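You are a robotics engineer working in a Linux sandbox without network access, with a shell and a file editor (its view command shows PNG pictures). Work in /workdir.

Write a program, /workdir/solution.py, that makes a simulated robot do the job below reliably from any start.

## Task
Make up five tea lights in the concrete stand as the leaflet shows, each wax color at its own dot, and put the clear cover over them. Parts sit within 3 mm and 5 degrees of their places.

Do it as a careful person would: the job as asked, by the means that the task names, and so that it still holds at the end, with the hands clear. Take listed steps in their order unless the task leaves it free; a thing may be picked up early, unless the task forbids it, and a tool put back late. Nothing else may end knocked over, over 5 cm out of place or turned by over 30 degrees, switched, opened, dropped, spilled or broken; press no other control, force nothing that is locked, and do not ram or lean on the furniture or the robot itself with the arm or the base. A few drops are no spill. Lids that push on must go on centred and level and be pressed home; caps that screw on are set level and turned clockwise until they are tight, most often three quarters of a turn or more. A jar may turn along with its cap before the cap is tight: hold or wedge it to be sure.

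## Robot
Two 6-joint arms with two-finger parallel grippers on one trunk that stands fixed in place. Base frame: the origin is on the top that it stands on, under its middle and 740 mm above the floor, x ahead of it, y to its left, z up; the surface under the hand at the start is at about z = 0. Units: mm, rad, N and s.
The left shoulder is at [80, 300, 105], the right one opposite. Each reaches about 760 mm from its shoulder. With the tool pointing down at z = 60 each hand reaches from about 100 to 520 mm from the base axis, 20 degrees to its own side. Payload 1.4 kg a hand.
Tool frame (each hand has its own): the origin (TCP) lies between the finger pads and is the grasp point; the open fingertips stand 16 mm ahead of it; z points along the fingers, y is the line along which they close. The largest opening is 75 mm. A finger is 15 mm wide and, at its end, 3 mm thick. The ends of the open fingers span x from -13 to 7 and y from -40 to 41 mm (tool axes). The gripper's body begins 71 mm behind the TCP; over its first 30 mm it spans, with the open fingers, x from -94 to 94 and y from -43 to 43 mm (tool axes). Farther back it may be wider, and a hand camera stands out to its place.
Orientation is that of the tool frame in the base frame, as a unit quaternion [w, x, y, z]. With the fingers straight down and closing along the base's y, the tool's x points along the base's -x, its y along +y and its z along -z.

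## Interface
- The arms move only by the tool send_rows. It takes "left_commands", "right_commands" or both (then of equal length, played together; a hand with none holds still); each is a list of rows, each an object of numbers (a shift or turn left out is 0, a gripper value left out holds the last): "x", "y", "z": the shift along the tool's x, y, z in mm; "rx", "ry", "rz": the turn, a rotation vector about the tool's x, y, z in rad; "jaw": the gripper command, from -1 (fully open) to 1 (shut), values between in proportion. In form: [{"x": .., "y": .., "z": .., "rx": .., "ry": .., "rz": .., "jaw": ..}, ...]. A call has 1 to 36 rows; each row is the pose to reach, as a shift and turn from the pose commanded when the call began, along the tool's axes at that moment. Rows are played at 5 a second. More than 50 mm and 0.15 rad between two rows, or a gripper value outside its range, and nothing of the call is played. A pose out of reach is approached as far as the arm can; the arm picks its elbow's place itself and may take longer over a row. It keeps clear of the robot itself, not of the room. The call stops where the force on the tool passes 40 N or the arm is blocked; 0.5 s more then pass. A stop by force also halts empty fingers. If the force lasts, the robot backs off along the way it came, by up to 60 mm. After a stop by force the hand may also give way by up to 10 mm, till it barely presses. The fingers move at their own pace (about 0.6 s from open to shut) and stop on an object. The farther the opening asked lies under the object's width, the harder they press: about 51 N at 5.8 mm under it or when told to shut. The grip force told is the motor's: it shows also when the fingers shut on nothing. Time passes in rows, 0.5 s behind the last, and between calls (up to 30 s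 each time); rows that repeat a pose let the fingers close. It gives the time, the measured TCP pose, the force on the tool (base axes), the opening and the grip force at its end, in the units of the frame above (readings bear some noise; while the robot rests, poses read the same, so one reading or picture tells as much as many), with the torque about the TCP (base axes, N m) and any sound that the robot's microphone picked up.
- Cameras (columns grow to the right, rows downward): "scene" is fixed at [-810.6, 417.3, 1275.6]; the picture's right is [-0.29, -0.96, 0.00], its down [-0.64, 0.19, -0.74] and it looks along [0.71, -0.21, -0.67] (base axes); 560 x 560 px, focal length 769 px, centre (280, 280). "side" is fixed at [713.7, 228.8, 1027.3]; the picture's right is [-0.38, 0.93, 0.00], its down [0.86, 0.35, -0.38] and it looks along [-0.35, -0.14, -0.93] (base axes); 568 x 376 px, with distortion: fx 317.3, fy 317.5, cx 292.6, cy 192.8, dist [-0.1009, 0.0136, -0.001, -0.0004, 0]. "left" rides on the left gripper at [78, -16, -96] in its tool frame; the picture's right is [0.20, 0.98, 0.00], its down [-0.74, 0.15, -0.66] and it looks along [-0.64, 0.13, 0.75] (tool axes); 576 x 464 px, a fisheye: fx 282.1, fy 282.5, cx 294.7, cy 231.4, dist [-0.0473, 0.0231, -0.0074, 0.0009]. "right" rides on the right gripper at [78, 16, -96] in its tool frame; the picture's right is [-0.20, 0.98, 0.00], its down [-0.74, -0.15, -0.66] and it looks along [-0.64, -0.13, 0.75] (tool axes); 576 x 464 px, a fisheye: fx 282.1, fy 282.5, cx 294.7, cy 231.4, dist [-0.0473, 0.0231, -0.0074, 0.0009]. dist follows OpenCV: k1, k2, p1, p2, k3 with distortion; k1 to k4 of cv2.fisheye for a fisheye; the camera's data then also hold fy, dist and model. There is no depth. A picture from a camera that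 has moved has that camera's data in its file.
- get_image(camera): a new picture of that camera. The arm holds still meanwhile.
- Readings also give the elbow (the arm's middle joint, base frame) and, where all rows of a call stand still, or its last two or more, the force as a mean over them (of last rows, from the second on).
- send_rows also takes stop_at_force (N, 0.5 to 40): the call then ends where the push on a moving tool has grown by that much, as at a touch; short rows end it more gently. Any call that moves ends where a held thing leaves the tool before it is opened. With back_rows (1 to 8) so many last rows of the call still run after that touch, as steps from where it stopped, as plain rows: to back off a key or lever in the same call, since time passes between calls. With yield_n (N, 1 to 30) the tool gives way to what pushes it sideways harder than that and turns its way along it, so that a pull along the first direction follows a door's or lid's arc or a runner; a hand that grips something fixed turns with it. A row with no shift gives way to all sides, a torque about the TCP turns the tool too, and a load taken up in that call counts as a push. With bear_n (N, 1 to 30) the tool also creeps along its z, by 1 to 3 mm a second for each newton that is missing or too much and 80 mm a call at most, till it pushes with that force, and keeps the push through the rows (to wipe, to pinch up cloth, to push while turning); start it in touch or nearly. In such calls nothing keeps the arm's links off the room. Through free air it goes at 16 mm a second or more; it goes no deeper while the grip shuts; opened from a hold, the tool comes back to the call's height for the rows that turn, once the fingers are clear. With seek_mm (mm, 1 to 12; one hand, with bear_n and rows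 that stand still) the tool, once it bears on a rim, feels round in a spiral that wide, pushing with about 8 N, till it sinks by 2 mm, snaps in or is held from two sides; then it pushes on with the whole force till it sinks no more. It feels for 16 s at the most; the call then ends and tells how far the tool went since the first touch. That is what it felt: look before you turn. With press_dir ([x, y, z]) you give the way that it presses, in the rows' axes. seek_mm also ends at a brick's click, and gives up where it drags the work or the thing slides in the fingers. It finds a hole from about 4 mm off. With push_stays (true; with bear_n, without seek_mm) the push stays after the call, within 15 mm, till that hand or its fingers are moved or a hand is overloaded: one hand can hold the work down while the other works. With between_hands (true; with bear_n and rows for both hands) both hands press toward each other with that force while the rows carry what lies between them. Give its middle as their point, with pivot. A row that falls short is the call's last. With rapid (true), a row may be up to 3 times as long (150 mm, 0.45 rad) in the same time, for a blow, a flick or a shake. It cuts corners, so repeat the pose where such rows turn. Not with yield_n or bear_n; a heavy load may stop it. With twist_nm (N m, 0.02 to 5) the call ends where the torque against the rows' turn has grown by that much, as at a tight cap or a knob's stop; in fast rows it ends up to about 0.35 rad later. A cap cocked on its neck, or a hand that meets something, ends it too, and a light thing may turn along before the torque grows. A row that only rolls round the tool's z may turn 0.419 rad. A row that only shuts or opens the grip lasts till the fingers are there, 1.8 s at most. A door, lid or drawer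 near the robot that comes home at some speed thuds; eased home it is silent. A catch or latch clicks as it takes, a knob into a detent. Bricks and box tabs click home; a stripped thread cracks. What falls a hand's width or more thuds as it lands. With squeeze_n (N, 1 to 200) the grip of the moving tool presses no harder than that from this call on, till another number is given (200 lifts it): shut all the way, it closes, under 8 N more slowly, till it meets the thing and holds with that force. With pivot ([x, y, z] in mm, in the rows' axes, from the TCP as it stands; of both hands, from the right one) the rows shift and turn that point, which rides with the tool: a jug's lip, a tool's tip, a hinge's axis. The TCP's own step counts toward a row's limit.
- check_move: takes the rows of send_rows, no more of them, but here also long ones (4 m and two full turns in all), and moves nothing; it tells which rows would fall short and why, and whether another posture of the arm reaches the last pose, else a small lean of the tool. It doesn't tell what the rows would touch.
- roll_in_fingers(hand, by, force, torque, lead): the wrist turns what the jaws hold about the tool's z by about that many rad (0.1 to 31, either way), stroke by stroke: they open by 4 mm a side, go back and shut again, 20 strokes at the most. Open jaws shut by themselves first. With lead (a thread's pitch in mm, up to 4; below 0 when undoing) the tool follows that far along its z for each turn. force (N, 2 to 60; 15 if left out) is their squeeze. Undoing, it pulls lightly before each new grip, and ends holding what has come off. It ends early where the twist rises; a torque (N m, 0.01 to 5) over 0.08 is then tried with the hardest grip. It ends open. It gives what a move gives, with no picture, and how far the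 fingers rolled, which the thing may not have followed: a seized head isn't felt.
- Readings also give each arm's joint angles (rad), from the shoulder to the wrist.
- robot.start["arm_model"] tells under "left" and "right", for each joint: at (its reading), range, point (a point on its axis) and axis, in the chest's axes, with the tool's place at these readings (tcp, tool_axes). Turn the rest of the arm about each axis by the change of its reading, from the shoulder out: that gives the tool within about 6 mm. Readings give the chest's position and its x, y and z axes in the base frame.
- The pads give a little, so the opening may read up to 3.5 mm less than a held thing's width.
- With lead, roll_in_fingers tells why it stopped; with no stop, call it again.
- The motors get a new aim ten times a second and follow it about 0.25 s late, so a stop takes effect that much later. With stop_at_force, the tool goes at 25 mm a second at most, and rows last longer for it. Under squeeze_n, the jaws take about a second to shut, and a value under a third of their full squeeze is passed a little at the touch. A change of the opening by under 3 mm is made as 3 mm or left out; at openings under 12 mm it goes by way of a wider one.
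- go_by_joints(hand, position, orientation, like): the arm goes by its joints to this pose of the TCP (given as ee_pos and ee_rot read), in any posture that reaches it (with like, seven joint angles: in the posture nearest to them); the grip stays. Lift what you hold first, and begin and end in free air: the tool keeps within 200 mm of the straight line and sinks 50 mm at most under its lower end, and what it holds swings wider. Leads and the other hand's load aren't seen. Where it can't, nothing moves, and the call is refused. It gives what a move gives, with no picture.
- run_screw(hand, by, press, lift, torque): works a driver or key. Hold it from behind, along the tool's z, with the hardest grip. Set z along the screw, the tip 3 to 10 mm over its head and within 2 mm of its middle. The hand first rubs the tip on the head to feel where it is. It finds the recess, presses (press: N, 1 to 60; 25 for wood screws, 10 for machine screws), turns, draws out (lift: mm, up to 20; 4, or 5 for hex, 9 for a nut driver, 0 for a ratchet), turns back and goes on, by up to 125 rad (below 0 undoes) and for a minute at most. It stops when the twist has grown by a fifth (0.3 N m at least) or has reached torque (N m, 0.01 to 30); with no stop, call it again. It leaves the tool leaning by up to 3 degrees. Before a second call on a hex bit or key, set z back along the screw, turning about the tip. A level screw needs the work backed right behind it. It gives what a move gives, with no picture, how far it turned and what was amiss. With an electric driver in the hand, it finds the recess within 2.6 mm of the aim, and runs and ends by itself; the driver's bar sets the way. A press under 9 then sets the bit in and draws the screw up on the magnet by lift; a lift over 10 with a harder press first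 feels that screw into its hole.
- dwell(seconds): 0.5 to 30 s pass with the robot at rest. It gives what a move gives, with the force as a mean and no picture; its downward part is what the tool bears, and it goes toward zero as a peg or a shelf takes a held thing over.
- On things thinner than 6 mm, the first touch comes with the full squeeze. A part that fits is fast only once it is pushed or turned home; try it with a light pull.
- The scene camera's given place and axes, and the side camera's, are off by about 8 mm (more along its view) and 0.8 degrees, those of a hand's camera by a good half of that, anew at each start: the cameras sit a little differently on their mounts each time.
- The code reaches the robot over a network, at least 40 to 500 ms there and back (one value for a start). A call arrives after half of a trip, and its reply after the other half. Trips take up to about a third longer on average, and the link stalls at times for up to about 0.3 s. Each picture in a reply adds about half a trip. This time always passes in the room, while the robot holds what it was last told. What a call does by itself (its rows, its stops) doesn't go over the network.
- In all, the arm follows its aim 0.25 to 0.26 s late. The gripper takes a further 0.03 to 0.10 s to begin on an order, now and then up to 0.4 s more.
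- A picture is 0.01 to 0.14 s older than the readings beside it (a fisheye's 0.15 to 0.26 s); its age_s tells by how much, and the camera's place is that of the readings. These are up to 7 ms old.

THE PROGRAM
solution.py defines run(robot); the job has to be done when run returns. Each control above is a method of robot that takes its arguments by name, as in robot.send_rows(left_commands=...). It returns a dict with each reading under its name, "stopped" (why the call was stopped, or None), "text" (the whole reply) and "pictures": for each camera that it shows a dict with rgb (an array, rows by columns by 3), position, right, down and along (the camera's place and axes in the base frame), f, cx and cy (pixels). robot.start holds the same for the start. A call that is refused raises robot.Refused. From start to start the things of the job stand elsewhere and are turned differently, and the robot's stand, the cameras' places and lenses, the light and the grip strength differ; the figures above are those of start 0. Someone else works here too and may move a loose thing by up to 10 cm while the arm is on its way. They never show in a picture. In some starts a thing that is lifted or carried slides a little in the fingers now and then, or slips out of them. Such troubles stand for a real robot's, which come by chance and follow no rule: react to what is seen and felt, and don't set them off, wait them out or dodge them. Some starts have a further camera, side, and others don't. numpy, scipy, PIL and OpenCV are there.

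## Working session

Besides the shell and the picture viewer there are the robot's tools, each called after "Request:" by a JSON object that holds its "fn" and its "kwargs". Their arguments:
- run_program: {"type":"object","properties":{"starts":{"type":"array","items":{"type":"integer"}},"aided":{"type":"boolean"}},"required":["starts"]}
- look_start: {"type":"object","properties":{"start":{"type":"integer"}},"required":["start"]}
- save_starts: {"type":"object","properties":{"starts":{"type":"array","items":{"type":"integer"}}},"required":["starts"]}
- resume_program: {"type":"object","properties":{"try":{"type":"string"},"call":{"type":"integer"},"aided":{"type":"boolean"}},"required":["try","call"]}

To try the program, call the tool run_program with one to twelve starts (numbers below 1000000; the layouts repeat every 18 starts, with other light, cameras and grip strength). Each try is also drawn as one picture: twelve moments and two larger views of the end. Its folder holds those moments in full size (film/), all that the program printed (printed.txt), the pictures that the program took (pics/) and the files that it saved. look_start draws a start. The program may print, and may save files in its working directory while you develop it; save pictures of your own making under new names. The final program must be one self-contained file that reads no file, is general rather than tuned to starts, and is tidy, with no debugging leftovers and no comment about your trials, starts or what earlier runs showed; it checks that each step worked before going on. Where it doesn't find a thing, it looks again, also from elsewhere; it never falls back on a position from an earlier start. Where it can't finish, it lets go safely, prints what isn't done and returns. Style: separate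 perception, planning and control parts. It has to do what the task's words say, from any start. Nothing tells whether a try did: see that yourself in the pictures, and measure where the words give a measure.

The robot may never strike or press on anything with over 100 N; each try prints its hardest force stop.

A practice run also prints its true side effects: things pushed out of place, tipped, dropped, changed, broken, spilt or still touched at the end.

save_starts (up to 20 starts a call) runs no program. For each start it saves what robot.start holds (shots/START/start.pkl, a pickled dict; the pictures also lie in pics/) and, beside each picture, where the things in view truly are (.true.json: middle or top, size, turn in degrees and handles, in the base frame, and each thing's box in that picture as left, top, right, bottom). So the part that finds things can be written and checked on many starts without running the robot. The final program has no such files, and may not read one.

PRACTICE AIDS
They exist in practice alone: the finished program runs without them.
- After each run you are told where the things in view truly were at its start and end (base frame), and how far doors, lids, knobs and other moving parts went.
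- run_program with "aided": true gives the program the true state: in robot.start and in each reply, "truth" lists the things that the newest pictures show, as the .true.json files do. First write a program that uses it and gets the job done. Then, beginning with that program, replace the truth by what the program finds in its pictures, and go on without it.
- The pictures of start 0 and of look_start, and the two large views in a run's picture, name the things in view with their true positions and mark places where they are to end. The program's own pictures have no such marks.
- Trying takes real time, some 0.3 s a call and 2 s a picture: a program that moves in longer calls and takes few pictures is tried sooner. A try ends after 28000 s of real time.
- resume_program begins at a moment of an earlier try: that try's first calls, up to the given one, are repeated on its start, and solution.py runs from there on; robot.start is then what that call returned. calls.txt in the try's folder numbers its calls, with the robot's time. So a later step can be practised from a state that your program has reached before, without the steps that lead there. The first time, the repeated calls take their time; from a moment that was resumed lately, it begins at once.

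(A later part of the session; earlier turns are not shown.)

```bash
cd /workdir && cat src/s6_planning.py src/s6_transfers.py
```

```text
from s5_sight import *  # dev
# ======================================================================================
# Planning, part 1: clearances, routes and viewpoints
# ======================================================================================

TRAVEL_GAP = 12.0
SELF_GAP = 22.0  # the robot keeps this far from itself, and stalls rather than come nearer
UNREACHABLE = -1000.0


def other(hand):
    return HANDS[1 - HANDS.index(hand)]


def sphere_gaps(centres, radii, others, other_radii):
    """The least gap between each batch entry's spheres and some other spheres."""
    squares = (centres**2).sum(-1)[..., None] + (others**2).sum(-1) - 2.0 * centres @ others.T
    return ((np.sqrt(np.maximum(squares, 0.0)) - other_radii).min(-1) - radii).min(-1)


def fixture_gaps(leaflet, centres, radii):
    """The least gap between each batch entry's spheres and the table, the leaflet, the wall behind it and the mast."""
    beside = leaflet.local(centres)
    wall = LEAFLET[2, 1] + 25.0 - beside[..., 1] - 0.08 * np.abs(beside[..., 0])
    gaps = np.min([centres[..., 2], leaflet_distance(beside) - 5.0, wall], 0) - radii
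    return np.minimum(gaps.min(-1), sphere_gaps(centres, radii, *mast_spheres()) - 5.0)


def stance(hand, angle, out, height, pitch=0.0, roll=0.0):
    """A TCP pose by its bearing from the arm's base, its lean outward and its roll."""
    return Pose(ARM_BASE[hand] + out * heading(angle) + height * UP, tool_axes(angle, pitch) @ turn(2, roll))


@cache
def rest_pose(leaflet, hand):
    """A folded posture that leaves the middle of the table to the other arm."""
    outward = 1.0 if hand == "left" else -1.0
    poses = [stance(hand, outward * angle, 200.0, 170.0, 0.12) for angle in np.arange(0.9, -1.0, -0.05)]
    return max(poses, key=lambda pose: min(fixture_gaps(leaflet, *robot_spheres(hand, inverse(hand, pose), column=False)), 25.0))


class Space:
    """What one arm has to keep clear of, with the opening and the load (spheres) that it has.

    The other arm is taken to be where it is, or at rest if the move is planned `ahead`.
    """

    def __init__(self, scene, hand, opening, load=None, without=(), ahead=False):
        self.scene, self.hand = scene, hand
        self.cylinders, self.boxes = scene.solids(without)
        q = inverse(other(hand), rest_pose(scene.leaflet, other(hand))) if ahead else scene.estimate.joints(other(hand))
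        self.other_arm = robot_spheres(other(hand), q)
        self.centres, self.radii = gripper_spheres(hand, opening)
        if load is not None:
            self.centres, self.radii = np.vstack([self.centres, load[0]]), np.r_[self.radii, load[1]]

    def angles(self, poses):
        return self.scene.estimate.angles_for(self.hand, poses)

    def gaps(self, poses):
        """The least room left at each of a batch of TCP poses."""
        q = self.angles(poses)
        gaps, reached = np.full(len(q), UNREACHABLE), joint_margin(q) > 0.0
        if reached.any():
            gaps[reached] = self._gaps(poses[reached], q[reached])
        return gaps

    def _gaps(self, poses, q):
        arm, arm_radii = arm_spheres(self.hand, q)
        gripper = self.centres @ poses.R.transpose(0, 2, 1) + poses.p[:, None]
        centres, radii = np.concatenate([arm, gripper], 1), np.r_[arm_radii, self.radii]
        gaps = [gripper[..., 2]]
        for x, y, top, radius in self.cylinders:
            gaps.append(box_distance(np.stack([norm(gripper[..., :2] - [x, y]) - radius, gripper[..., 2] - top], -1)))
        for pose, top in self.boxes:
            gaps.append(box_distance(np.abs(pose.local(gripper)) - [*OUTLINE, top]))
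        own_arm = (norm(gripper[:, :, None] - arm[:, None, :8]) - arm_radii[:8] - self.radii[:, None]).min((1, 2))
        own_base = np.minimum(sphere_gaps(centres[:, 11:], radii[11:], *column_spheres(self.hand)),
                              sphere_gaps(gripper, self.radii, ARM_BASE[self.hand][None], np.array([75.0])))
        itself = np.min([own_arm, own_base - 8.0, sphere_gaps(centres, radii, *self.other_arm)], 0) - SELF_GAP
        return np.min([(np.min(gaps, 0) - self.radii).min(1), fixture_gaps(self.scene.leaflet, centres, radii), itself], 0)


def sweep(hand, start, goal, step):
    """Poses that lead from start to goal round the arm's base, each within a row of the last."""
    (turn_from, out_from), (turn_to, out_to) = bearing(hand, start.p), bearing(hand, goal.p)
    axes = turn(2, -turn_from) @ start.R
    spin = to_rotvec(turn(2, -turn_to) @ goal.R @ axes.T)
    roll = inverse(hand, goal)[5] - inverse(hand, start)[5]
    if abs(roll) > 0.8 * np.pi and (spin @ axes[:, 2]) * roll < 0:
        spin -= 2 * np.pi * unit(spin)
    swing = turn_to - turn_from
    length = norm(np.array([swing * max(out_from, out_to), out_to - out_from, goal.p[2] - start.p[2]]))
    count = int(max(length / step, (abs(swing) + norm(spin)) / 0.135)) + 1
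    poses = []
    for share in np.arange(1, count + 1) / count:
        angle = turn_from + share * swing
        place = ARM_BASE[hand] + (out_from + share * (out_to - out_from)) * heading(angle)
        height = start.p[2] + share * (goal.p[2] - start.p[2])
        poses.append(Pose(at_height(place, height), turn(2, angle) @ from_rotvec(share * spin) @ axes))
    return poses


def leant(space, pose):
    """The pose, leant outward as far as the joints need."""
    if joint_margin(space.angles(pose)) > 0.0:
        return pose
    across = heading(bearing(space.hand, pose.p)[0] - np.pi / 2)
    poses = batch([Pose(pose.p, from_rotvec(lean * across) @ pose.R) for lean in np.arange(0.0, 0.8, 0.02)])
    return poses[np.argmax(joint_margin(space.angles(poses)) > 0.005)]


def route(space, start, goal, step=30.0):
    """Poses of a clear way from start to goal, as low and direct as there is one, or None."""
    hand = space.hand

    def stop_over(pose, height, reach):
        angle, out = bearing(hand, pose.p)
        return leant(space, Pose(at_height(ARM_BASE[hand] + min(out, reach) * heading(angle), height), pose.R))

    ends = np.maximum(space.gaps(batch([start, goal])), -60.0)
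    if ends[1] < -6.0:
        return None
    top = max(start.p[2], goal.p[2])
    best, best_spare = None, -TRAVEL_GAP / 2
    for rise, reach in [(None, None), *itertools.product((0.0, 20.0, 50.0, 100.0, 170.0), (np.inf, 500.0, 380.0, 260.0))]:
        stops = [] if rise is None else [stop_over(pose, top + rise, reach) for pose in (start, goal)]
        poses = [leant(space, pose) for origin, stop in itertools.pairwise([start, *stops, goal])
                 if norm(origin.step_to(stop)) > 1e-3 for pose in sweep(hand, origin, stop, step)] or [goal]
        way = batch(poses)
        needed = np.minimum(ends[0] + 0.15 * norm(way.p - start.p), ends[1] + 0.15 * norm(way.p - goal.p))
        spare = (space.gaps(way) - np.minimum(needed - 1.0, TRAVEL_GAP)).min()
        if spare >= 0.0:
            return poses
        if spare > best_spare:
            best, best_spare = poses, spare
    return best


def viewpoints(scene, hands, interest, count):
    """For each hand, poses that show most of the cells of interest, above all those seldom seen."""
    rings = [(170.0, 110.0, -0.25), (230.0, 115.0, -0.12), (340.0, 125.0, 0.1), (430.0, 140.0, 0.27),
             (520.0, 140.0, 0.5), (600.0, 130.0, 0.72)]
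    cells, worth = CELLS[interest > 0], interest[interest > 0]
    choices, shown = [], []
    for hand in hands:
        space, camera = Space(scene, hand, FULL_OPENING, ahead=True), scene.estimate.camera(hand)
        poses = batch([leant(space, stance(hand, angle, *ring, roll))
                       for ring in rings for angle in np.arange(-2.1, 2.11, 0.21) for roll in (-1.2, -0.5, 0.0, 0.5, 1.2)])
        for index in np.flatnonzero(space.gaps(poses) > 25.0):
            eye = poses[index] @ scene.estimate.seat(hand)
            halfway = scene.leaflet.local((cells + eye.p) / 2)
            choices.append((hand, poses[index]))
            shown.append(shows_well(scene.open_view[hand], camera.at(eye), cells) & (leaflet_distance(halfway) > 0.0))
    chosen = {hand: [] for hand in hands}
    shown = np.array(shown, float)
    for _ in range(count if choices else 0):
        best = np.argmax(shown @ worth)
        if shown[best] @ worth > 0.0:
            chosen[choices[best][0]].append(choices[best][1])
            worth = worth * (1.0 - 0.65 * shown[best])
            shown[best] = 0.0
    return {hand: sorted(poses, key=lambda pose: bearing(hand, pose.p)[0]) for hand, poses in chosen.items()}
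from s6_planning import *  # dev
# ======================================================================================
# Planning, part 2: how to take hold of a part and where to put it
# ======================================================================================

# A cup is pinched by its wall, as it would buckle if it were squeezed across.
WALL = 19.3
OPEN_FOR = {"cup": 17.0, "wick": 20.0, "wax": 50.0, "cover": FULL_OPENING}
RELEASE_TO = {"cup": 13.0, "wick": 13.0, "wax": 43.0, "cover": 72.0}
BITE = {"cup": 9.0, "wick": 7.0, "wax": 7.0, "cover": 20.0}  # how far below a part's top the fingertips go
DEEP_BITE = {"cup": 11.0, "wick": 11.0, "wax": 12.0}  # the same, where it goes down on the table again
RELEASE_HEIGHT = {"cup": 12.5, "wick": 12.8, "wax": 22.0, "cover": LEDGE}  # of a part's foot, in the stand
AIM_HEIGHT = {"cup": 23.0, "wick": 24.0, "wax": 47.0, "cover": 26.0}  # where it is lined up
CARRY_HEIGHT = {"cup": 42.0, "wick": 42.0, "wax": 54.0, "cover": 52.0}  # where it comes in over the stand
TIPPING_DIP = 9.0  # how far the hand sinks as it tips a cup that is too far for an upright hold
YAWS = np.radians(np.arange(0.0, 360.0, 12.0))
PITCHES = np.radians(np.arange(-15.0, 50.0, 3.0))
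NO_WAY = 1000.0


@dataclass
class Transfer:
    """One hand takes a part at `hold`, the TCP's pose from the part's foot."""
    hand: str
    hold: Pose
    cost: float
    spot: np.ndarray = None  # a place on the table, if the part can't go straight into the stand


def holds(kind, hand, bite, yaws=YAWS, along=0.0):
    """TCP poses relative to a part's foot, for each pitch and yaw."""
    pitch, yaw = grid(PITCHES, yaws).reshape(-1, 2).T
    axes = tool_axes(yaw, pitch)
    middle = np.stack([-2.0 + 4.0 * np.clip(pitch / 0.5, -1.0, 1.0), 0.0 * pitch, FINGERTIP - 0.4 + 0.0 * pitch], -1)
    if kind == "cup":
        middle[:, 1] = -WALL if hand == "left" else WALL
        along = -2.0 * (1.0 - pitch[:, None] / 0.37)
    return Pose((HEIGHT[kind] - bite) * UP + along * heading(yaw) - (axes @ middle[..., None])[..., 0], axes)


def far_holds(toward):
    """TCP poses that reach farthest: one finger over a cup's near rim, the other outside under it."""
    pitch, yaw, roll = grid(np.radians(np.arange(30.0, 67.0, 2.0)), toward + np.linspace(-0.3, 0.3, 7), [-1.0, 1.0]).reshape(-1, 3).T
    axes = tool_axes(yaw, pitch) @ turn(2, roll * np.pi / 2)
    lower_tip = np.stack([-1.5 + 0.0 * roll, -np.sign(axes[:, 2, 1]) * OPEN_FOR["cup"] / 2, FINGERTIP + 0.0 * roll], -1)
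    return Pose(7.0 * UP - (WALL + 2.5) * heading(yaw) - (axes @ lower_tip[..., None])[..., 0], axes)


def tipping_pull(hold):
    """The level pull on a cup's rim that tips it till its wall lies between the pads of a far hold."""
    slope = np.arcsin(np.abs(hold.R[..., 2, 1:2]))
    return -HEIGHT["cup"] * np.sin(slope - 0.35) * unit(hold.R[..., 2] * [1.0, 1.0, 0.0])


def turned(hold, yaws):
    return Pose(turn(2, yaws) @ hold.p, turn(2, yaws) @ hold.R)


def backed_off(poses, distance):
    """Poses drawn back, halfway between along the fingers and straight up."""
    return poses.shifted(distance * unit(UP - poses.R[..., 2]))


def load_spheres(kind, pose):
    """Spheres that cover a part with its foot at `pose` in the tool frame."""
    if kind == "cover":
        centres, radius = grid(np.linspace(-112.0, 112.0, 12), [-15.0, 15.0], [15.0, 28.0]).reshape(-1, 3), 17.0
    elif kind == "wick":
        centres, radius = np.vstack([circle(3.0 * UP, 4.0, BRIGHT, 4).points, 12.0 * UP]), 4.0
    else:
        centres, radius = circle(HEIGHT[kind] / 2 * UP, RADIUS[kind] - 10.0, BRIGHT, 6).points, 12.0
    return pose(centres), np.full(len(centres), radius)


def pose_costs(space, stages, least_gap=1.5):
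    """How awkward a move through the stages is, for each entry of the batches."""
    gaps = np.min([space.gaps(poses) for poses in stages], 0)
    q = np.array([space.angles(poses) for poses in stages])
    strain = np.maximum(0.1 - joint_margin(q), 0.0).max(0) * 8.0 + np.maximum(0.7 - q[..., 2], 0.0).max(0) * 3.0
    return np.where(gaps > least_gap, 0.3 * np.maximum(7.0 - gaps, 0.0) + strain + 0.1 * np.abs(q[0, :, 5]), NO_WAY)


def table_costs(scene, hand, thing, place, hold):
    """Costs of having the open fingers round a part that stands at a place on the table."""
    space = Space(scene, hand, OPEN_FOR[thing.kind], without=[thing], ahead=True)
    return pose_costs(space, [backed_off(hold.shifted(place), distance) for distance in (0.0, 15.0, 32.0)])


def take_costs(scene, hand, thing, place, hold):
    """Costs of taking a part from a place on the table. A low camera sees it badly."""
    eye = hold.p + hold.R @ scene.estimate.seat(hand).p
    return table_costs(scene, hand, thing, place, hold) + 0.4 * np.maximum(52.0 - eye[:, 2], 0.0)


def far_costs(scene, hand, cup, hold):
    """Costs of taking a cup by far holds. The hand ends nearer, and so low that things stand taller beside it."""
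    space = Space(scene, hand, OPEN_FOR["cup"], without=[cup], ahead=True)
    space.cylinders[:, 2] += TIPPING_DIP
    crowding = np.minimum(pose_costs(space, [hold.shifted(cup.place + tipping_pull(hold))]), 4.0)
    return take_costs(scene, hand, cup, cup.place, hold) + crowding + 6.0 * (1.0 + hold.R[:, 2, 2])


def blindness(scene, hand, poses):
    """How little of the stand the hand's camera sees past its fingers and their load, at each TCP pose."""
    marks = scene.one("stand").pose(grid(np.linspace(-120.0, 120.0, 11), [-24.0, 24.0], [HEIGHT["stand"]]).reshape(-1, 3))
    local = scene.estimate.seat(hand).local((marks - poses.p[:, None]) @ poses.R)
    view = scene.busy_view[hand]
    shown = (view.colours(view.camera.pixels(local), view.clear) > 0) * np.minimum(130.0 / norm(local), 1.0) ** 2
    return np.maximum(1.0 - shown.sum(1) / 8.0, 0.0)


def pocket_costs(scene, hand, kind, pocket, hold):
    space = Space(scene, hand, RELEASE_TO[kind], without=scene.lights[pocket], ahead=True)
    heights = (RELEASE_HEIGHT[kind], AIM_HEIGHT[kind], max(AIM_HEIGHT[kind], 36.0))
    stages = [hold.shifted(scene.pocket(pocket) + height * UP) for height in heights]
    return pose_costs(space, stages) + 3.0 * blindness(scene, hand, stages[1])


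def cover_costs(scene, hand, hold):
    space = Space(scene, hand, FULL_OPENING, without=scene.of_kind("cover"), ahead=True)
    return pose_costs(space, [hold.shifted(scene.one("stand").place + height * UP) for height in (LEDGE, CARRY_HEIGHT["cover"] - 4.0)])


def join(hand, hold, take, put, pitch_cost, spot=None):
    """The cheapest transfer, given the costs of taking and of putting by pitch and yaw."""
    take, put = take.reshape(len(PITCHES), -1), put.reshape(len(PITCHES), -1)
    costs = take.min(1) + put.min(1) + pitch_cost * np.abs(PITCHES + 0.05)
    best = costs.argmin()
    return Transfer(hand, hold[best * take.shape[1] + take[best].argmin()], costs[best], spot)


def cheapest(transfers):
    return min(transfers, key=lambda transfer: transfer.cost)


def free_spots(scene, thing, hands):
    """Free places on the table in easy reach of the hands, well apart, the best first."""
    spots = np.reshape([place for place in scene.bare_places() if norm(place - thing.place) > 40.0], (-1, 3))
    room = np.array([scene.room(spot, thing) for spot in spots])
    stretch = np.max([np.abs(norm(spots - ARM_BASE[hand]) - 350.0) for hand in hands], 0)
    costs = np.maximum(65.0 - room, 0.0) * 4.0 + np.maximum(stretch - 50.0, 0.0) * 1.5 + 0.1 * norm(spots - thing.place)
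    chosen = []
    for index in np.argsort(costs):
        if room[index] > RADIUS[thing.kind] + 15.0 and all(norm(spots[index] - spot) > 40.0 for spot in chosen):
            chosen.append(spots[index])
    return chosen


def plan_transfer(scene, thing, pocket):
    """The best way to bring a round part to a pocket: straight, or first to a spot on the table."""
    kind = thing.kind
    hold, deep = ({hand: holds(kind, hand, bite[kind]) for hand in HANDS} for bite in (BITE, DEEP_BITE))
    puts = {hand: pocket_costs(scene, hand, kind, pocket, hold[hand]) for hand in HANDS}

    def straight(hand, place):
        return join(hand, hold[hand], take_costs(scene, hand, thing, place, hold[hand]), puts[hand], 8.0)

    best = cheapest([straight(hand, thing.place) for hand in HANDS])
    putter = min(HANDS, key=lambda hand: join(hand, hold[hand], 0.0 * puts[hand], puts[hand], 8.0).cost)
    for hand in HANDS if best.cost > 5.0 else ():
        take = take_costs(scene, hand, thing, thing.place, deep[hand])
        far = far_holds(bearing(hand, thing.place)[0])
        stretch = far_costs(scene, hand, thing, far) if kind == "cup" else [NO_WAY]
        for spot in free_spots(scene, thing, {hand, putter})[:4] if min(*take, *stretch) < NO_WAY else []:
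            first = cheapest([join(hand, deep[hand], take, table_costs(scene, hand, thing, spot, deep[hand]), 1.0, spot),
                              Transfer(hand, far[np.argmin(stretch)], np.min(stretch) + 2.0, spot)])
            first.cost += 2.5 + straight(putter, spot).cost
            best = cheapest([best, first])
    return best if best.cost < NO_WAY else None


def plan_cover(scene, cover):
    """The best way to bring the cover over the stand, held as near its middle as can be."""
    ends, transfers = np.array([0.0, np.pi]), []
    for hand, along in itertools.product(HANDS, (0.0, -12.0, 12.0, -25.0, 25.0, -45.0, 45.0)):
        space = Space(scene, hand, FULL_OPENING, without=[cover], ahead=True)
        hold, fitted = (holds("cover", hand, BITE["cover"], thing.pose.yaw + ends, along) for thing in (cover, scene.one("stand")))
        take = pose_costs(space, [hold.shifted(cover.place + rise * UP) for rise in (0.0, 8.0)])
        transfers.append(join(hand, hold, take + 0.06 * abs(along), cover_costs(scene, hand, fitted), 3.0))
    best = cheapest(transfers)
    return best if best.cost < NO_WAY else None


def plan_put(scene, hand, hold, pocket):
    """The best yaw for the carried part in its pocket, or for the cover on the stand; None if there is none."""
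    if scene.carried.kind == "cover":
        yaws = scene.one("stand").pose.yaw + np.array([0.0, np.pi])
        costs = cover_costs(scene, hand, turned(hold, yaws))
    else:
        yaws, costs = YAWS, pocket_costs(scene, hand, scene.carried.kind, pocket, turned(hold, YAWS))
    return yaws[costs.argmin()] if costs.min() < NO_WAY else None


def plan_set_down(scene, hand, hold, spot=None):
    """A pose on the table for the carried part: at a spot, else at another free one or where it came from."""
    thing = scene.carried
    spots = [] if thing.kind == "cover" else [spot] * (spot is not None) + free_spots(scene, thing, [hand])[:12]
    for place in spots:
        costs = table_costs(scene, hand, thing, place, turned(hold, YAWS))
        if costs.min() < NO_WAY and scene.room(place) > RADIUS[thing.kind] + 10.0:
            return on_table(*place[:2], YAWS[costs.argmin()])
    return thing.pose
```

```bash
cd /workdir && cat src/s7_control.py src/s8_hand.py
```

```text
from s6_transfers import *  # dev
# ======================================================================================
# Control, part 1: one arm's moves and grip
# ======================================================================================

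# Friction leaves each joint up to 0.01 rad off its aim. A small shake that dies away lets it slip home.
SHAKE = np.array([0.008, 0.014, 0.0, 0.0, 0.012, 0.01])
FADE = np.r_[np.arange(1.3, 0.15, -0.1) * np.tile([1.0, -1.0], 6), 0.0]
SETTLING = np.array([0.5, 0.5, 0.5, 0.003, 0.003, 0.003])  # how near its aim the TCP then comes to rest
SAGGING = np.array([0.3, 0.3, 1.2, 0.002, 0.002, 0.002])  # by how much that rest may differ in another posture


class Setback(Exception):
    """A step didn't work."""


def read_pose(reply, hand):
    w, x, y, z = reply[hand + "_ee_rot"]
    return Pose(reply[hand + "_ee_pos"], Rotation.from_quat([x, y, z, w]).as_matrix())


def shake_at(hand, q, sideways):
    """Amplitudes of the shake; those of shoulder, elbow and wrist pitch leave the TCP in its place."""
    origins, _ = link_frames(hand, q)
    levers = (origins[-1] - np.array(origins[:3])) @ turn(2, q[0])
    still = np.cross(levers[:, 0], levers[:, 2])
    amplitudes = SHAKE * sideways
    amplitudes[1:4] = np.clip(SHAKE[1] * still / still[0], -0.035, 0.035)
    return amplitudes


class Arm:
    """Moves one hand to true poses, through the estimate of its errors."""

    def __init__(self, robot, hand, estimate):
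        self.robot, self.hand, self.estimate = robot, hand, estimate
        self.reply = robot.start
        self.aim, self.doubt = self.reading, (8.0 * SETTLING) ** 2  # the pose last commanded, and its variances

    @property
    def reading(self):
        return read_pose(self.reply, self.hand)

    @property
    def tool(self):
        return self.estimate.tool(self.hand)

    @property
    def opening(self):
        return max(self.reply[self.hand + "_opening"], 0.0)

    @property
    def gripping(self):
        return self.reply[self.hand + "_gripper_force"] > 3.0

    @property
    def looseness(self):
        """How many times less exactly the arm keeps its height at its present reach than near its base."""
        return 1.0 + max(bearing(self.hand, self.reading.p)[1] - 330.0, 0.0) / 80.0

    def play(self, aims, opening=None, **options):
        """Sends poses, in the readings' terms, as rows. Returns why the call was stopped, if it was."""
        for first in range(0, len(aims), 36):
            rows = []
            for aim in aims[first:first + 36]:
                step = self.aim.inverse() @ aim
                rows.append(dict(zip(("x", "y", "z", "rx", "ry", "rz"), np.r_[step.p, to_rotvec(step.R)].tolist())))
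                if opening is not None:
                    rows[-1]["jaw"] = float(1.0 - 2.0 * opening / FULL_OPENING)
            self.reply = self.robot.send_rows(**{self.hand + "_commands": rows}, **options)
            self.estimate.follow(self.hand, self.reading)
            lag = self.reading.step_to(aim)
            short = norm(lag[:3] / [1.0, 1.0, np.sqrt(self.looseness)]) > 14.0 or norm(lag[3:]) > 0.12
            stopped = self.reply["stopped"] or ("it fell short" if short else None)
            if stopped:
                self.aim, self.doubt = self.reading, (8.0 * SETTLING) ** 2
                return stopped
            self.aim = aim
        return None

    def move(self, aims, opening=None):
        stopped = self.play(aims, opening)
        if stopped:
            raise Setback(f"the {self.hand} arm was stopped on its way ({stopped})")

    def travel(self, poses, opening=None):
        """Follows a route through free air, and slows down at its end so that the arm doesn't swing on."""
        aims = [self.aim]
        for pose in poses:
            change = aims[-1].step_to(self.estimate.reading_for(self.hand, pose))
            count = int(max(norm(change[:3]) / 48.0, norm(change[3:]) / 0.145)) + 1
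            aims += [aims[-1].nudged(change * (k + 1) / count) for k in range(count)]
        last = aims[-2].step_to(aims[-1])
        self.move(aims[1:-1] + [aims[-2].nudged(share * last) for share in (0.55, 0.85, 1.0, 1.0)], opening)
        self.doubt = np.minimum(self.doubt + SAGGING**2, np.maximum(self.doubt, (2.0 * SAGGING) ** 2))

    def glide(self, pose, sideways=True):
        """Moves straight and exactly to a pose near by, shaking the joints free of their friction.

        Returns whether it got there, rather than being held up by something under the hand.
        """
        goal = self.estimate.reading_for(self.hand, pose)
        change = self.aim.step_to(goal)
        count = int(max(norm(change[:3]) / 10.0, norm(change[3:]) / 0.05)) + 1
        way = [self.aim.nudged(change * (k + 1) / count) for k in range(count)]
        lead, way = way[:-3], way[-3:] + [goal] * len(FADE)
        amplitudes = shake_at(self.hand, inverse(self.hand, goal), sideways)
        self.move(lead + [forward(self.hand, inverse(self.hand, aim) + share * amplitudes) for aim, share in zip(way, FADE)])
        self.estimate.shake(self.hand, sideways)
        miss = self.aim.step_to(self.reading)
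        scatter = SETTLING * [1.0, 1.0, self.looseness, 1.0, 1.0, 1.0]
        if change[2] < -3.0 and miss[2] > 1.5 + 3.0 * np.sqrt(self.doubt[2] + scatter[2] ** 2):
            return False
        gain = self.doubt / (self.doubt + (scatter * (1.0 if sideways else 2.0)) ** 2)
        self.aim, self.doubt = self.aim.nudged(gain * miss), (1.0 - gain) * self.doubt + (0.25 * SETTLING) ** 2
        return True

    def grip(self, opening, squeeze=200.0, rows=2):
        """Sets the opening, or with None only reads it."""
        self.play([self.aim] * rows, opening, **({} if opening is None else {"squeeze_n": squeeze}))
        return self.opening
from s7_control import *  # dev
# ======================================================================================
# Control, part 2: one hand's skills, each checked by its camera
# ======================================================================================

TRAVEL_HEIGHT = 50.0  # nothing on the table stands this tall
SQUEEZE = {"cup": 8.0, "wick": 8.0, "wax": 8.0, "cover": 14.0}
HELD_OPENING = {"cup": (1.5, 8.0), "wick": (0.6, 3.5), "wax": (33.0, 37.5), "cover": (54.0, 60.0)}


class Hand:
    """Takes an arm to places, and picks and puts parts with it."""

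    def __init__(self, robot, name, scene):
        self.robot, self.name, self.scene = robot, name, scene
        self.arm = Arm(robot, name, scene.estimate)
        self.load = None
        self.parked = False

    @property
    def held(self):
        """The pose of the load's foot in the tool frame."""
        return self.scene.estimate.seat(self.name) @ self.load.seen

    def carrying(self, pose):
        """The tool pose that has the load's foot at a pose."""
        return pose @ self.held.inverse()

    def space(self, opening=None):
        load = load_spheres(self.load.kind, self.held) if self.load else None
        return Space(self.scene, self.name, self.arm.opening if opening is None else opening, load)

    # ---- moving

    def go(self, pose, opening=None):
        space = self.space(opening)
        way = route(space, self.arm.tool, leant(space, pose))
        if way is None:
            raise Setback(f"the {self.name} arm has no clear way")
        self.parked = False
        self.arm.travel(way, opening)

    def park(self):
        if not self.parked:
            self.go(rest_pose(self.scene.leaflet, self.name))
            self.parked = True

    def withdraw(self):
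        """Draws the fingers back and up, or their load straight up, above all things."""
        space, start = self.space(), self.arm.tool
        height = TRAVEL_HEIGHT + 3.0 - ((start @ self.held).p if self.load else start([0.0, 0.0, FINGERTIP]))[2]
        rises = np.linspace(0.0, height, int(height / 13.0) + 2)[1:] if height > 4.0 else []
        if len(rises):
            self.arm.travel([leant(space, start.shifted(rise * UP) if self.load else backed_off(start, rise)) for rise in rises])

    # ---- looking

    def shoot(self):
        picture = self.robot.get_image(camera=self.name)["pictures"][self.name]
        return self.scene.shot(self.name, picture, self.arm.opening)

    def look(self):
        """Takes a picture into the map. Returns the things that it shows at their places."""
        shot = self.shoot()
        if self.load:
            self.load.hide(shot.view)
        return {thing for thing, verdict in self.scene.observe(shot).items() if verdict == FOUND}

    def sight(self, thing):
        """Looks for a thing at its place on the map; the stand may also show by the parts in it."""
        marks = {thing, *self.scene.seated} if thing.kind == "stand" else {thing}
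        if not (marks & self.look() or marks & self.look()):
            thing.misses = GONE
        if thing.misses >= GONE:
            raise Setback(f"the {thing.kind} isn't seen where it was")

    def line_up(self, thing, goal, within, sideways=True):
        """Corrects the hand till its camera shows it at goal(), a pose that goes by the thing."""
        for attempt in range(5):
            if not self.arm.glide(leant(self.space(), goal()), sideways or attempt > 0):
                raise Setback(f"the {self.name} hand met something on its way down")
            self.sight(thing)
            if norm((self.arm.tool.p - goal().p) * [1.0, 1.0, 0.6]) < within * (1.0 + 0.2 * attempt):
                return

    # ---- picking

    def approach(self, thing, hold):
        """Brings the open fingers round a part on the table."""
        tips = hold([0.0, 0.0, FINGERTIP])[2] - abs(hold.R[2, 1]) * OPEN_FOR[thing.kind] / 2

        def above(distance):
            return backed_off(hold.shifted(thing.place), distance)

        self.go(above(TRAVEL_HEIGHT - tips), OPEN_FOR[thing.kind])
        self.sight(thing)
        self.line_up(thing, lambda: above(HEIGHT[thing.kind] + 5.0 - tips), 2.0)
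        self.line_up(thing, lambda: above(0.0), 1.2, sideways=False)

    def grasp(self, kind):
        least, most = HELD_OPENING[kind]
        if not least < self.arm.grip(0.0, SQUEEZE[kind], rows=6) < most:
            raise Setback(f"the fingers didn't close on the {kind}")

    def take_up(self, thing, pose):
        self.scene.take(thing)
        self.load = Load(thing.kind, self.scene.estimate.camera(self.name).pose.inverse() @ pose)
        self.withdraw()
        self.look()

    def pick(self, thing, hold):
        """Takes a round part from the table and lifts it."""
        if abs(hold.R[2, 1]) > 0.1:
            return self.pick_far(thing, hold)
        self.approach(thing, hold)
        self.grasp(thing.kind)
        self.scene.estimate.loosen(thing, 2.0)
        self.sight(thing)
        self.take_up(thing, on_table(*thing.place[:2]))

    def pick_far(self, cup, hold):
        """Tips a cup toward the robot with one finger on its rim, till its wall lies between the pads, and lifts it."""
        self.approach(cup, hold)
        start, pull = hold.shifted(cup.place), tipping_pull(hold)
        self.scene.estimate.loosen(cup, 6.0)
        self.arm.travel([start.shifted(max(share, 0.0) * pull - min(1.0 + share, 1.0) * TIPPING_DIP * UP)
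                         for share in np.linspace(-0.5, 1.0, 13)])
        self.grasp("cup")
        foot = [-2.0, np.sign(hold.R[2, 1]) * WALL, FINGERTIP - 7.0 + HEIGHT["cup"]]
        self.take_up(cup, self.arm.tool @ Pose(foot, tool_axes(0.0)))
        self.load.seen = self.load.fit(self.shoot().view, self.scene.estimate.seat(self.name), 6.0, 0.15).pose

    def pick_cover(self, cover, hold):
        """Measures the cover from beyond its corners, where its edges show, and lifts it."""
        hold, seen = on_table(0.0, 0.0, -cover.pose.yaw) @ hold, set()
        for side in (-45.0, 45.0):
            self.go(cover.pose @ hold.shifted(turn(2, facing(hold)) @ [-85.0, side, 45.0]), FULL_OPENING)
            self.arm.glide(self.arm.tool)
            seen |= self.look()
        self.go(cover.pose @ Pose(30.0 * UP) @ hold)
        self.arm.glide(leant(self.space(), cover.pose @ Pose(24.0 * UP) @ hold))
        self.look()
        if cover not in seen or cover.misses:
            cover.misses = GONE
            raise Setback("the cover isn't seen where it was")
        self.arm.glide(cover.pose @ hold)
        self.look()
        self.grasp("cover")
        tool = self.arm.tool
        middle = cover.place + tool.R[:, 1] * ((at_height(tool.p, 0.0) - cover.place) @ tool.R[:, 1])
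        self.take_up(cover, on_table(*middle[:2], cover.pose.yaw + wrap(facing(tool) - cover.pose.yaw, np.pi)))

    # ---- putting

    def release(self, opening):
        self.arm.grip(opening)
        self.load = None

    def put_down(self, pose):
        """Stands the load on the table."""
        thing = self.scene.carried
        self.go(self.carrying(pose.shifted(TRAVEL_HEIGHT * UP)))
        self.look()
        if self.scene.room(pose.p) < RADIUS.get(thing.kind, OUTLINE[1]):
            raise Setback(f"the spot for the {thing.kind} is taken")
        self.arm.glide(self.carrying(pose.shifted(8.0 * UP)))
        self.arm.glide(self.carrying(pose.shifted(0.5 * UP)), sideways=False)
        self.release(OPEN_FOR[thing.kind])
        self.scene.put(pose)
        self.withdraw()
        self.look()

    def put_in(self, pocket, yaw):
        """Lowers a round load into a pocket of the stand and lets go of it."""
        scene, kind, stand = self.scene, self.load.kind, self.scene.one("stand")

        def over(height):
            return self.carrying(Pose(scene.pocket(pocket) + height * UP, turn(2, yaw)))

        self.go(over(CARRY_HEIGHT[kind]))
        self.sight(stand)
        self.line_up(stand, lambda: over(AIM_HEIGHT[kind]), 0.8)
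        lowest = RELEASE_HEIGHT[kind]
        if kind == "wax":
            lowest = max(lowest, FLOOR + HEIGHT["cup"] + 2.0 - over(0.0)([[-7.5, 0.0, 14.7], [4.9, 0.0, 16.7]])[:, 2].min())
        self.line_up(stand, lambda: over(lowest), 0.7 if kind == "wick" else 2.0, sideways=False)
        self.release(RELEASE_TO[kind])
        part = scene.seat(pocket)
        self.withdraw()
        if part not in self.look() and kind != "wick":
            print("unverified", kind, pocket)

    def put_cover(self, yaw):
        """Hooks one corner of the cover over the stand's block, draws it snug and lets the cover down level."""
        stand = self.scene.one("stand")

        def over(height, aside=0.0, tilt=0.0):
            frame = on_table(*stand.place[:2], yaw + wrap(stand.pose.yaw - yaw, np.pi))
            return self.carrying(frame @ Pose((aside, aside, height), turn(0, -tilt)))

        self.go(over(CARRY_HEIGHT["cover"]))
        self.sight(stand)
        self.line_up(stand, lambda: over(CARRY_HEIGHT["cover"] - 4.0), 1.5)
        self.line_up(stand, lambda: over(AIM_HEIGHT["cover"], 2.0, 0.07), 1.0)
        self.arm.glide(over(13.0, 2.0, 0.07), sideways=False)
        self.look()
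        self.arm.glide(over(12.0, -1.5, 0.07))
        self.look()
        self.arm.glide(over(7.0, -1.0))
        self.look()
        self.release(RELEASE_TO["cover"])
        self.scene.carried, self.scene.covered = None, True
        self.withdraw()
        self.look()

    def recover(self):
        """After a setback: lets go of what hasn't been lifted, gives up a load that is lost, and gets clear."""
        if self.load:
            least, most = HELD_OPENING[self.load.kind]
            if not least < self.arm.grip(None) < most:
                thing = self.scene.carried
                self.scene.put((self.arm.tool @ self.held))
                thing.misses, self.load = GONE, None
        elif self.arm.tool.p[2] < TRAVEL_HEIGHT + FINGERTIP:
            self.arm.grip(min(self.arm.opening + 12.0, FULL_OPENING) if self.arm.gripping else None)
        self.withdraw()
```

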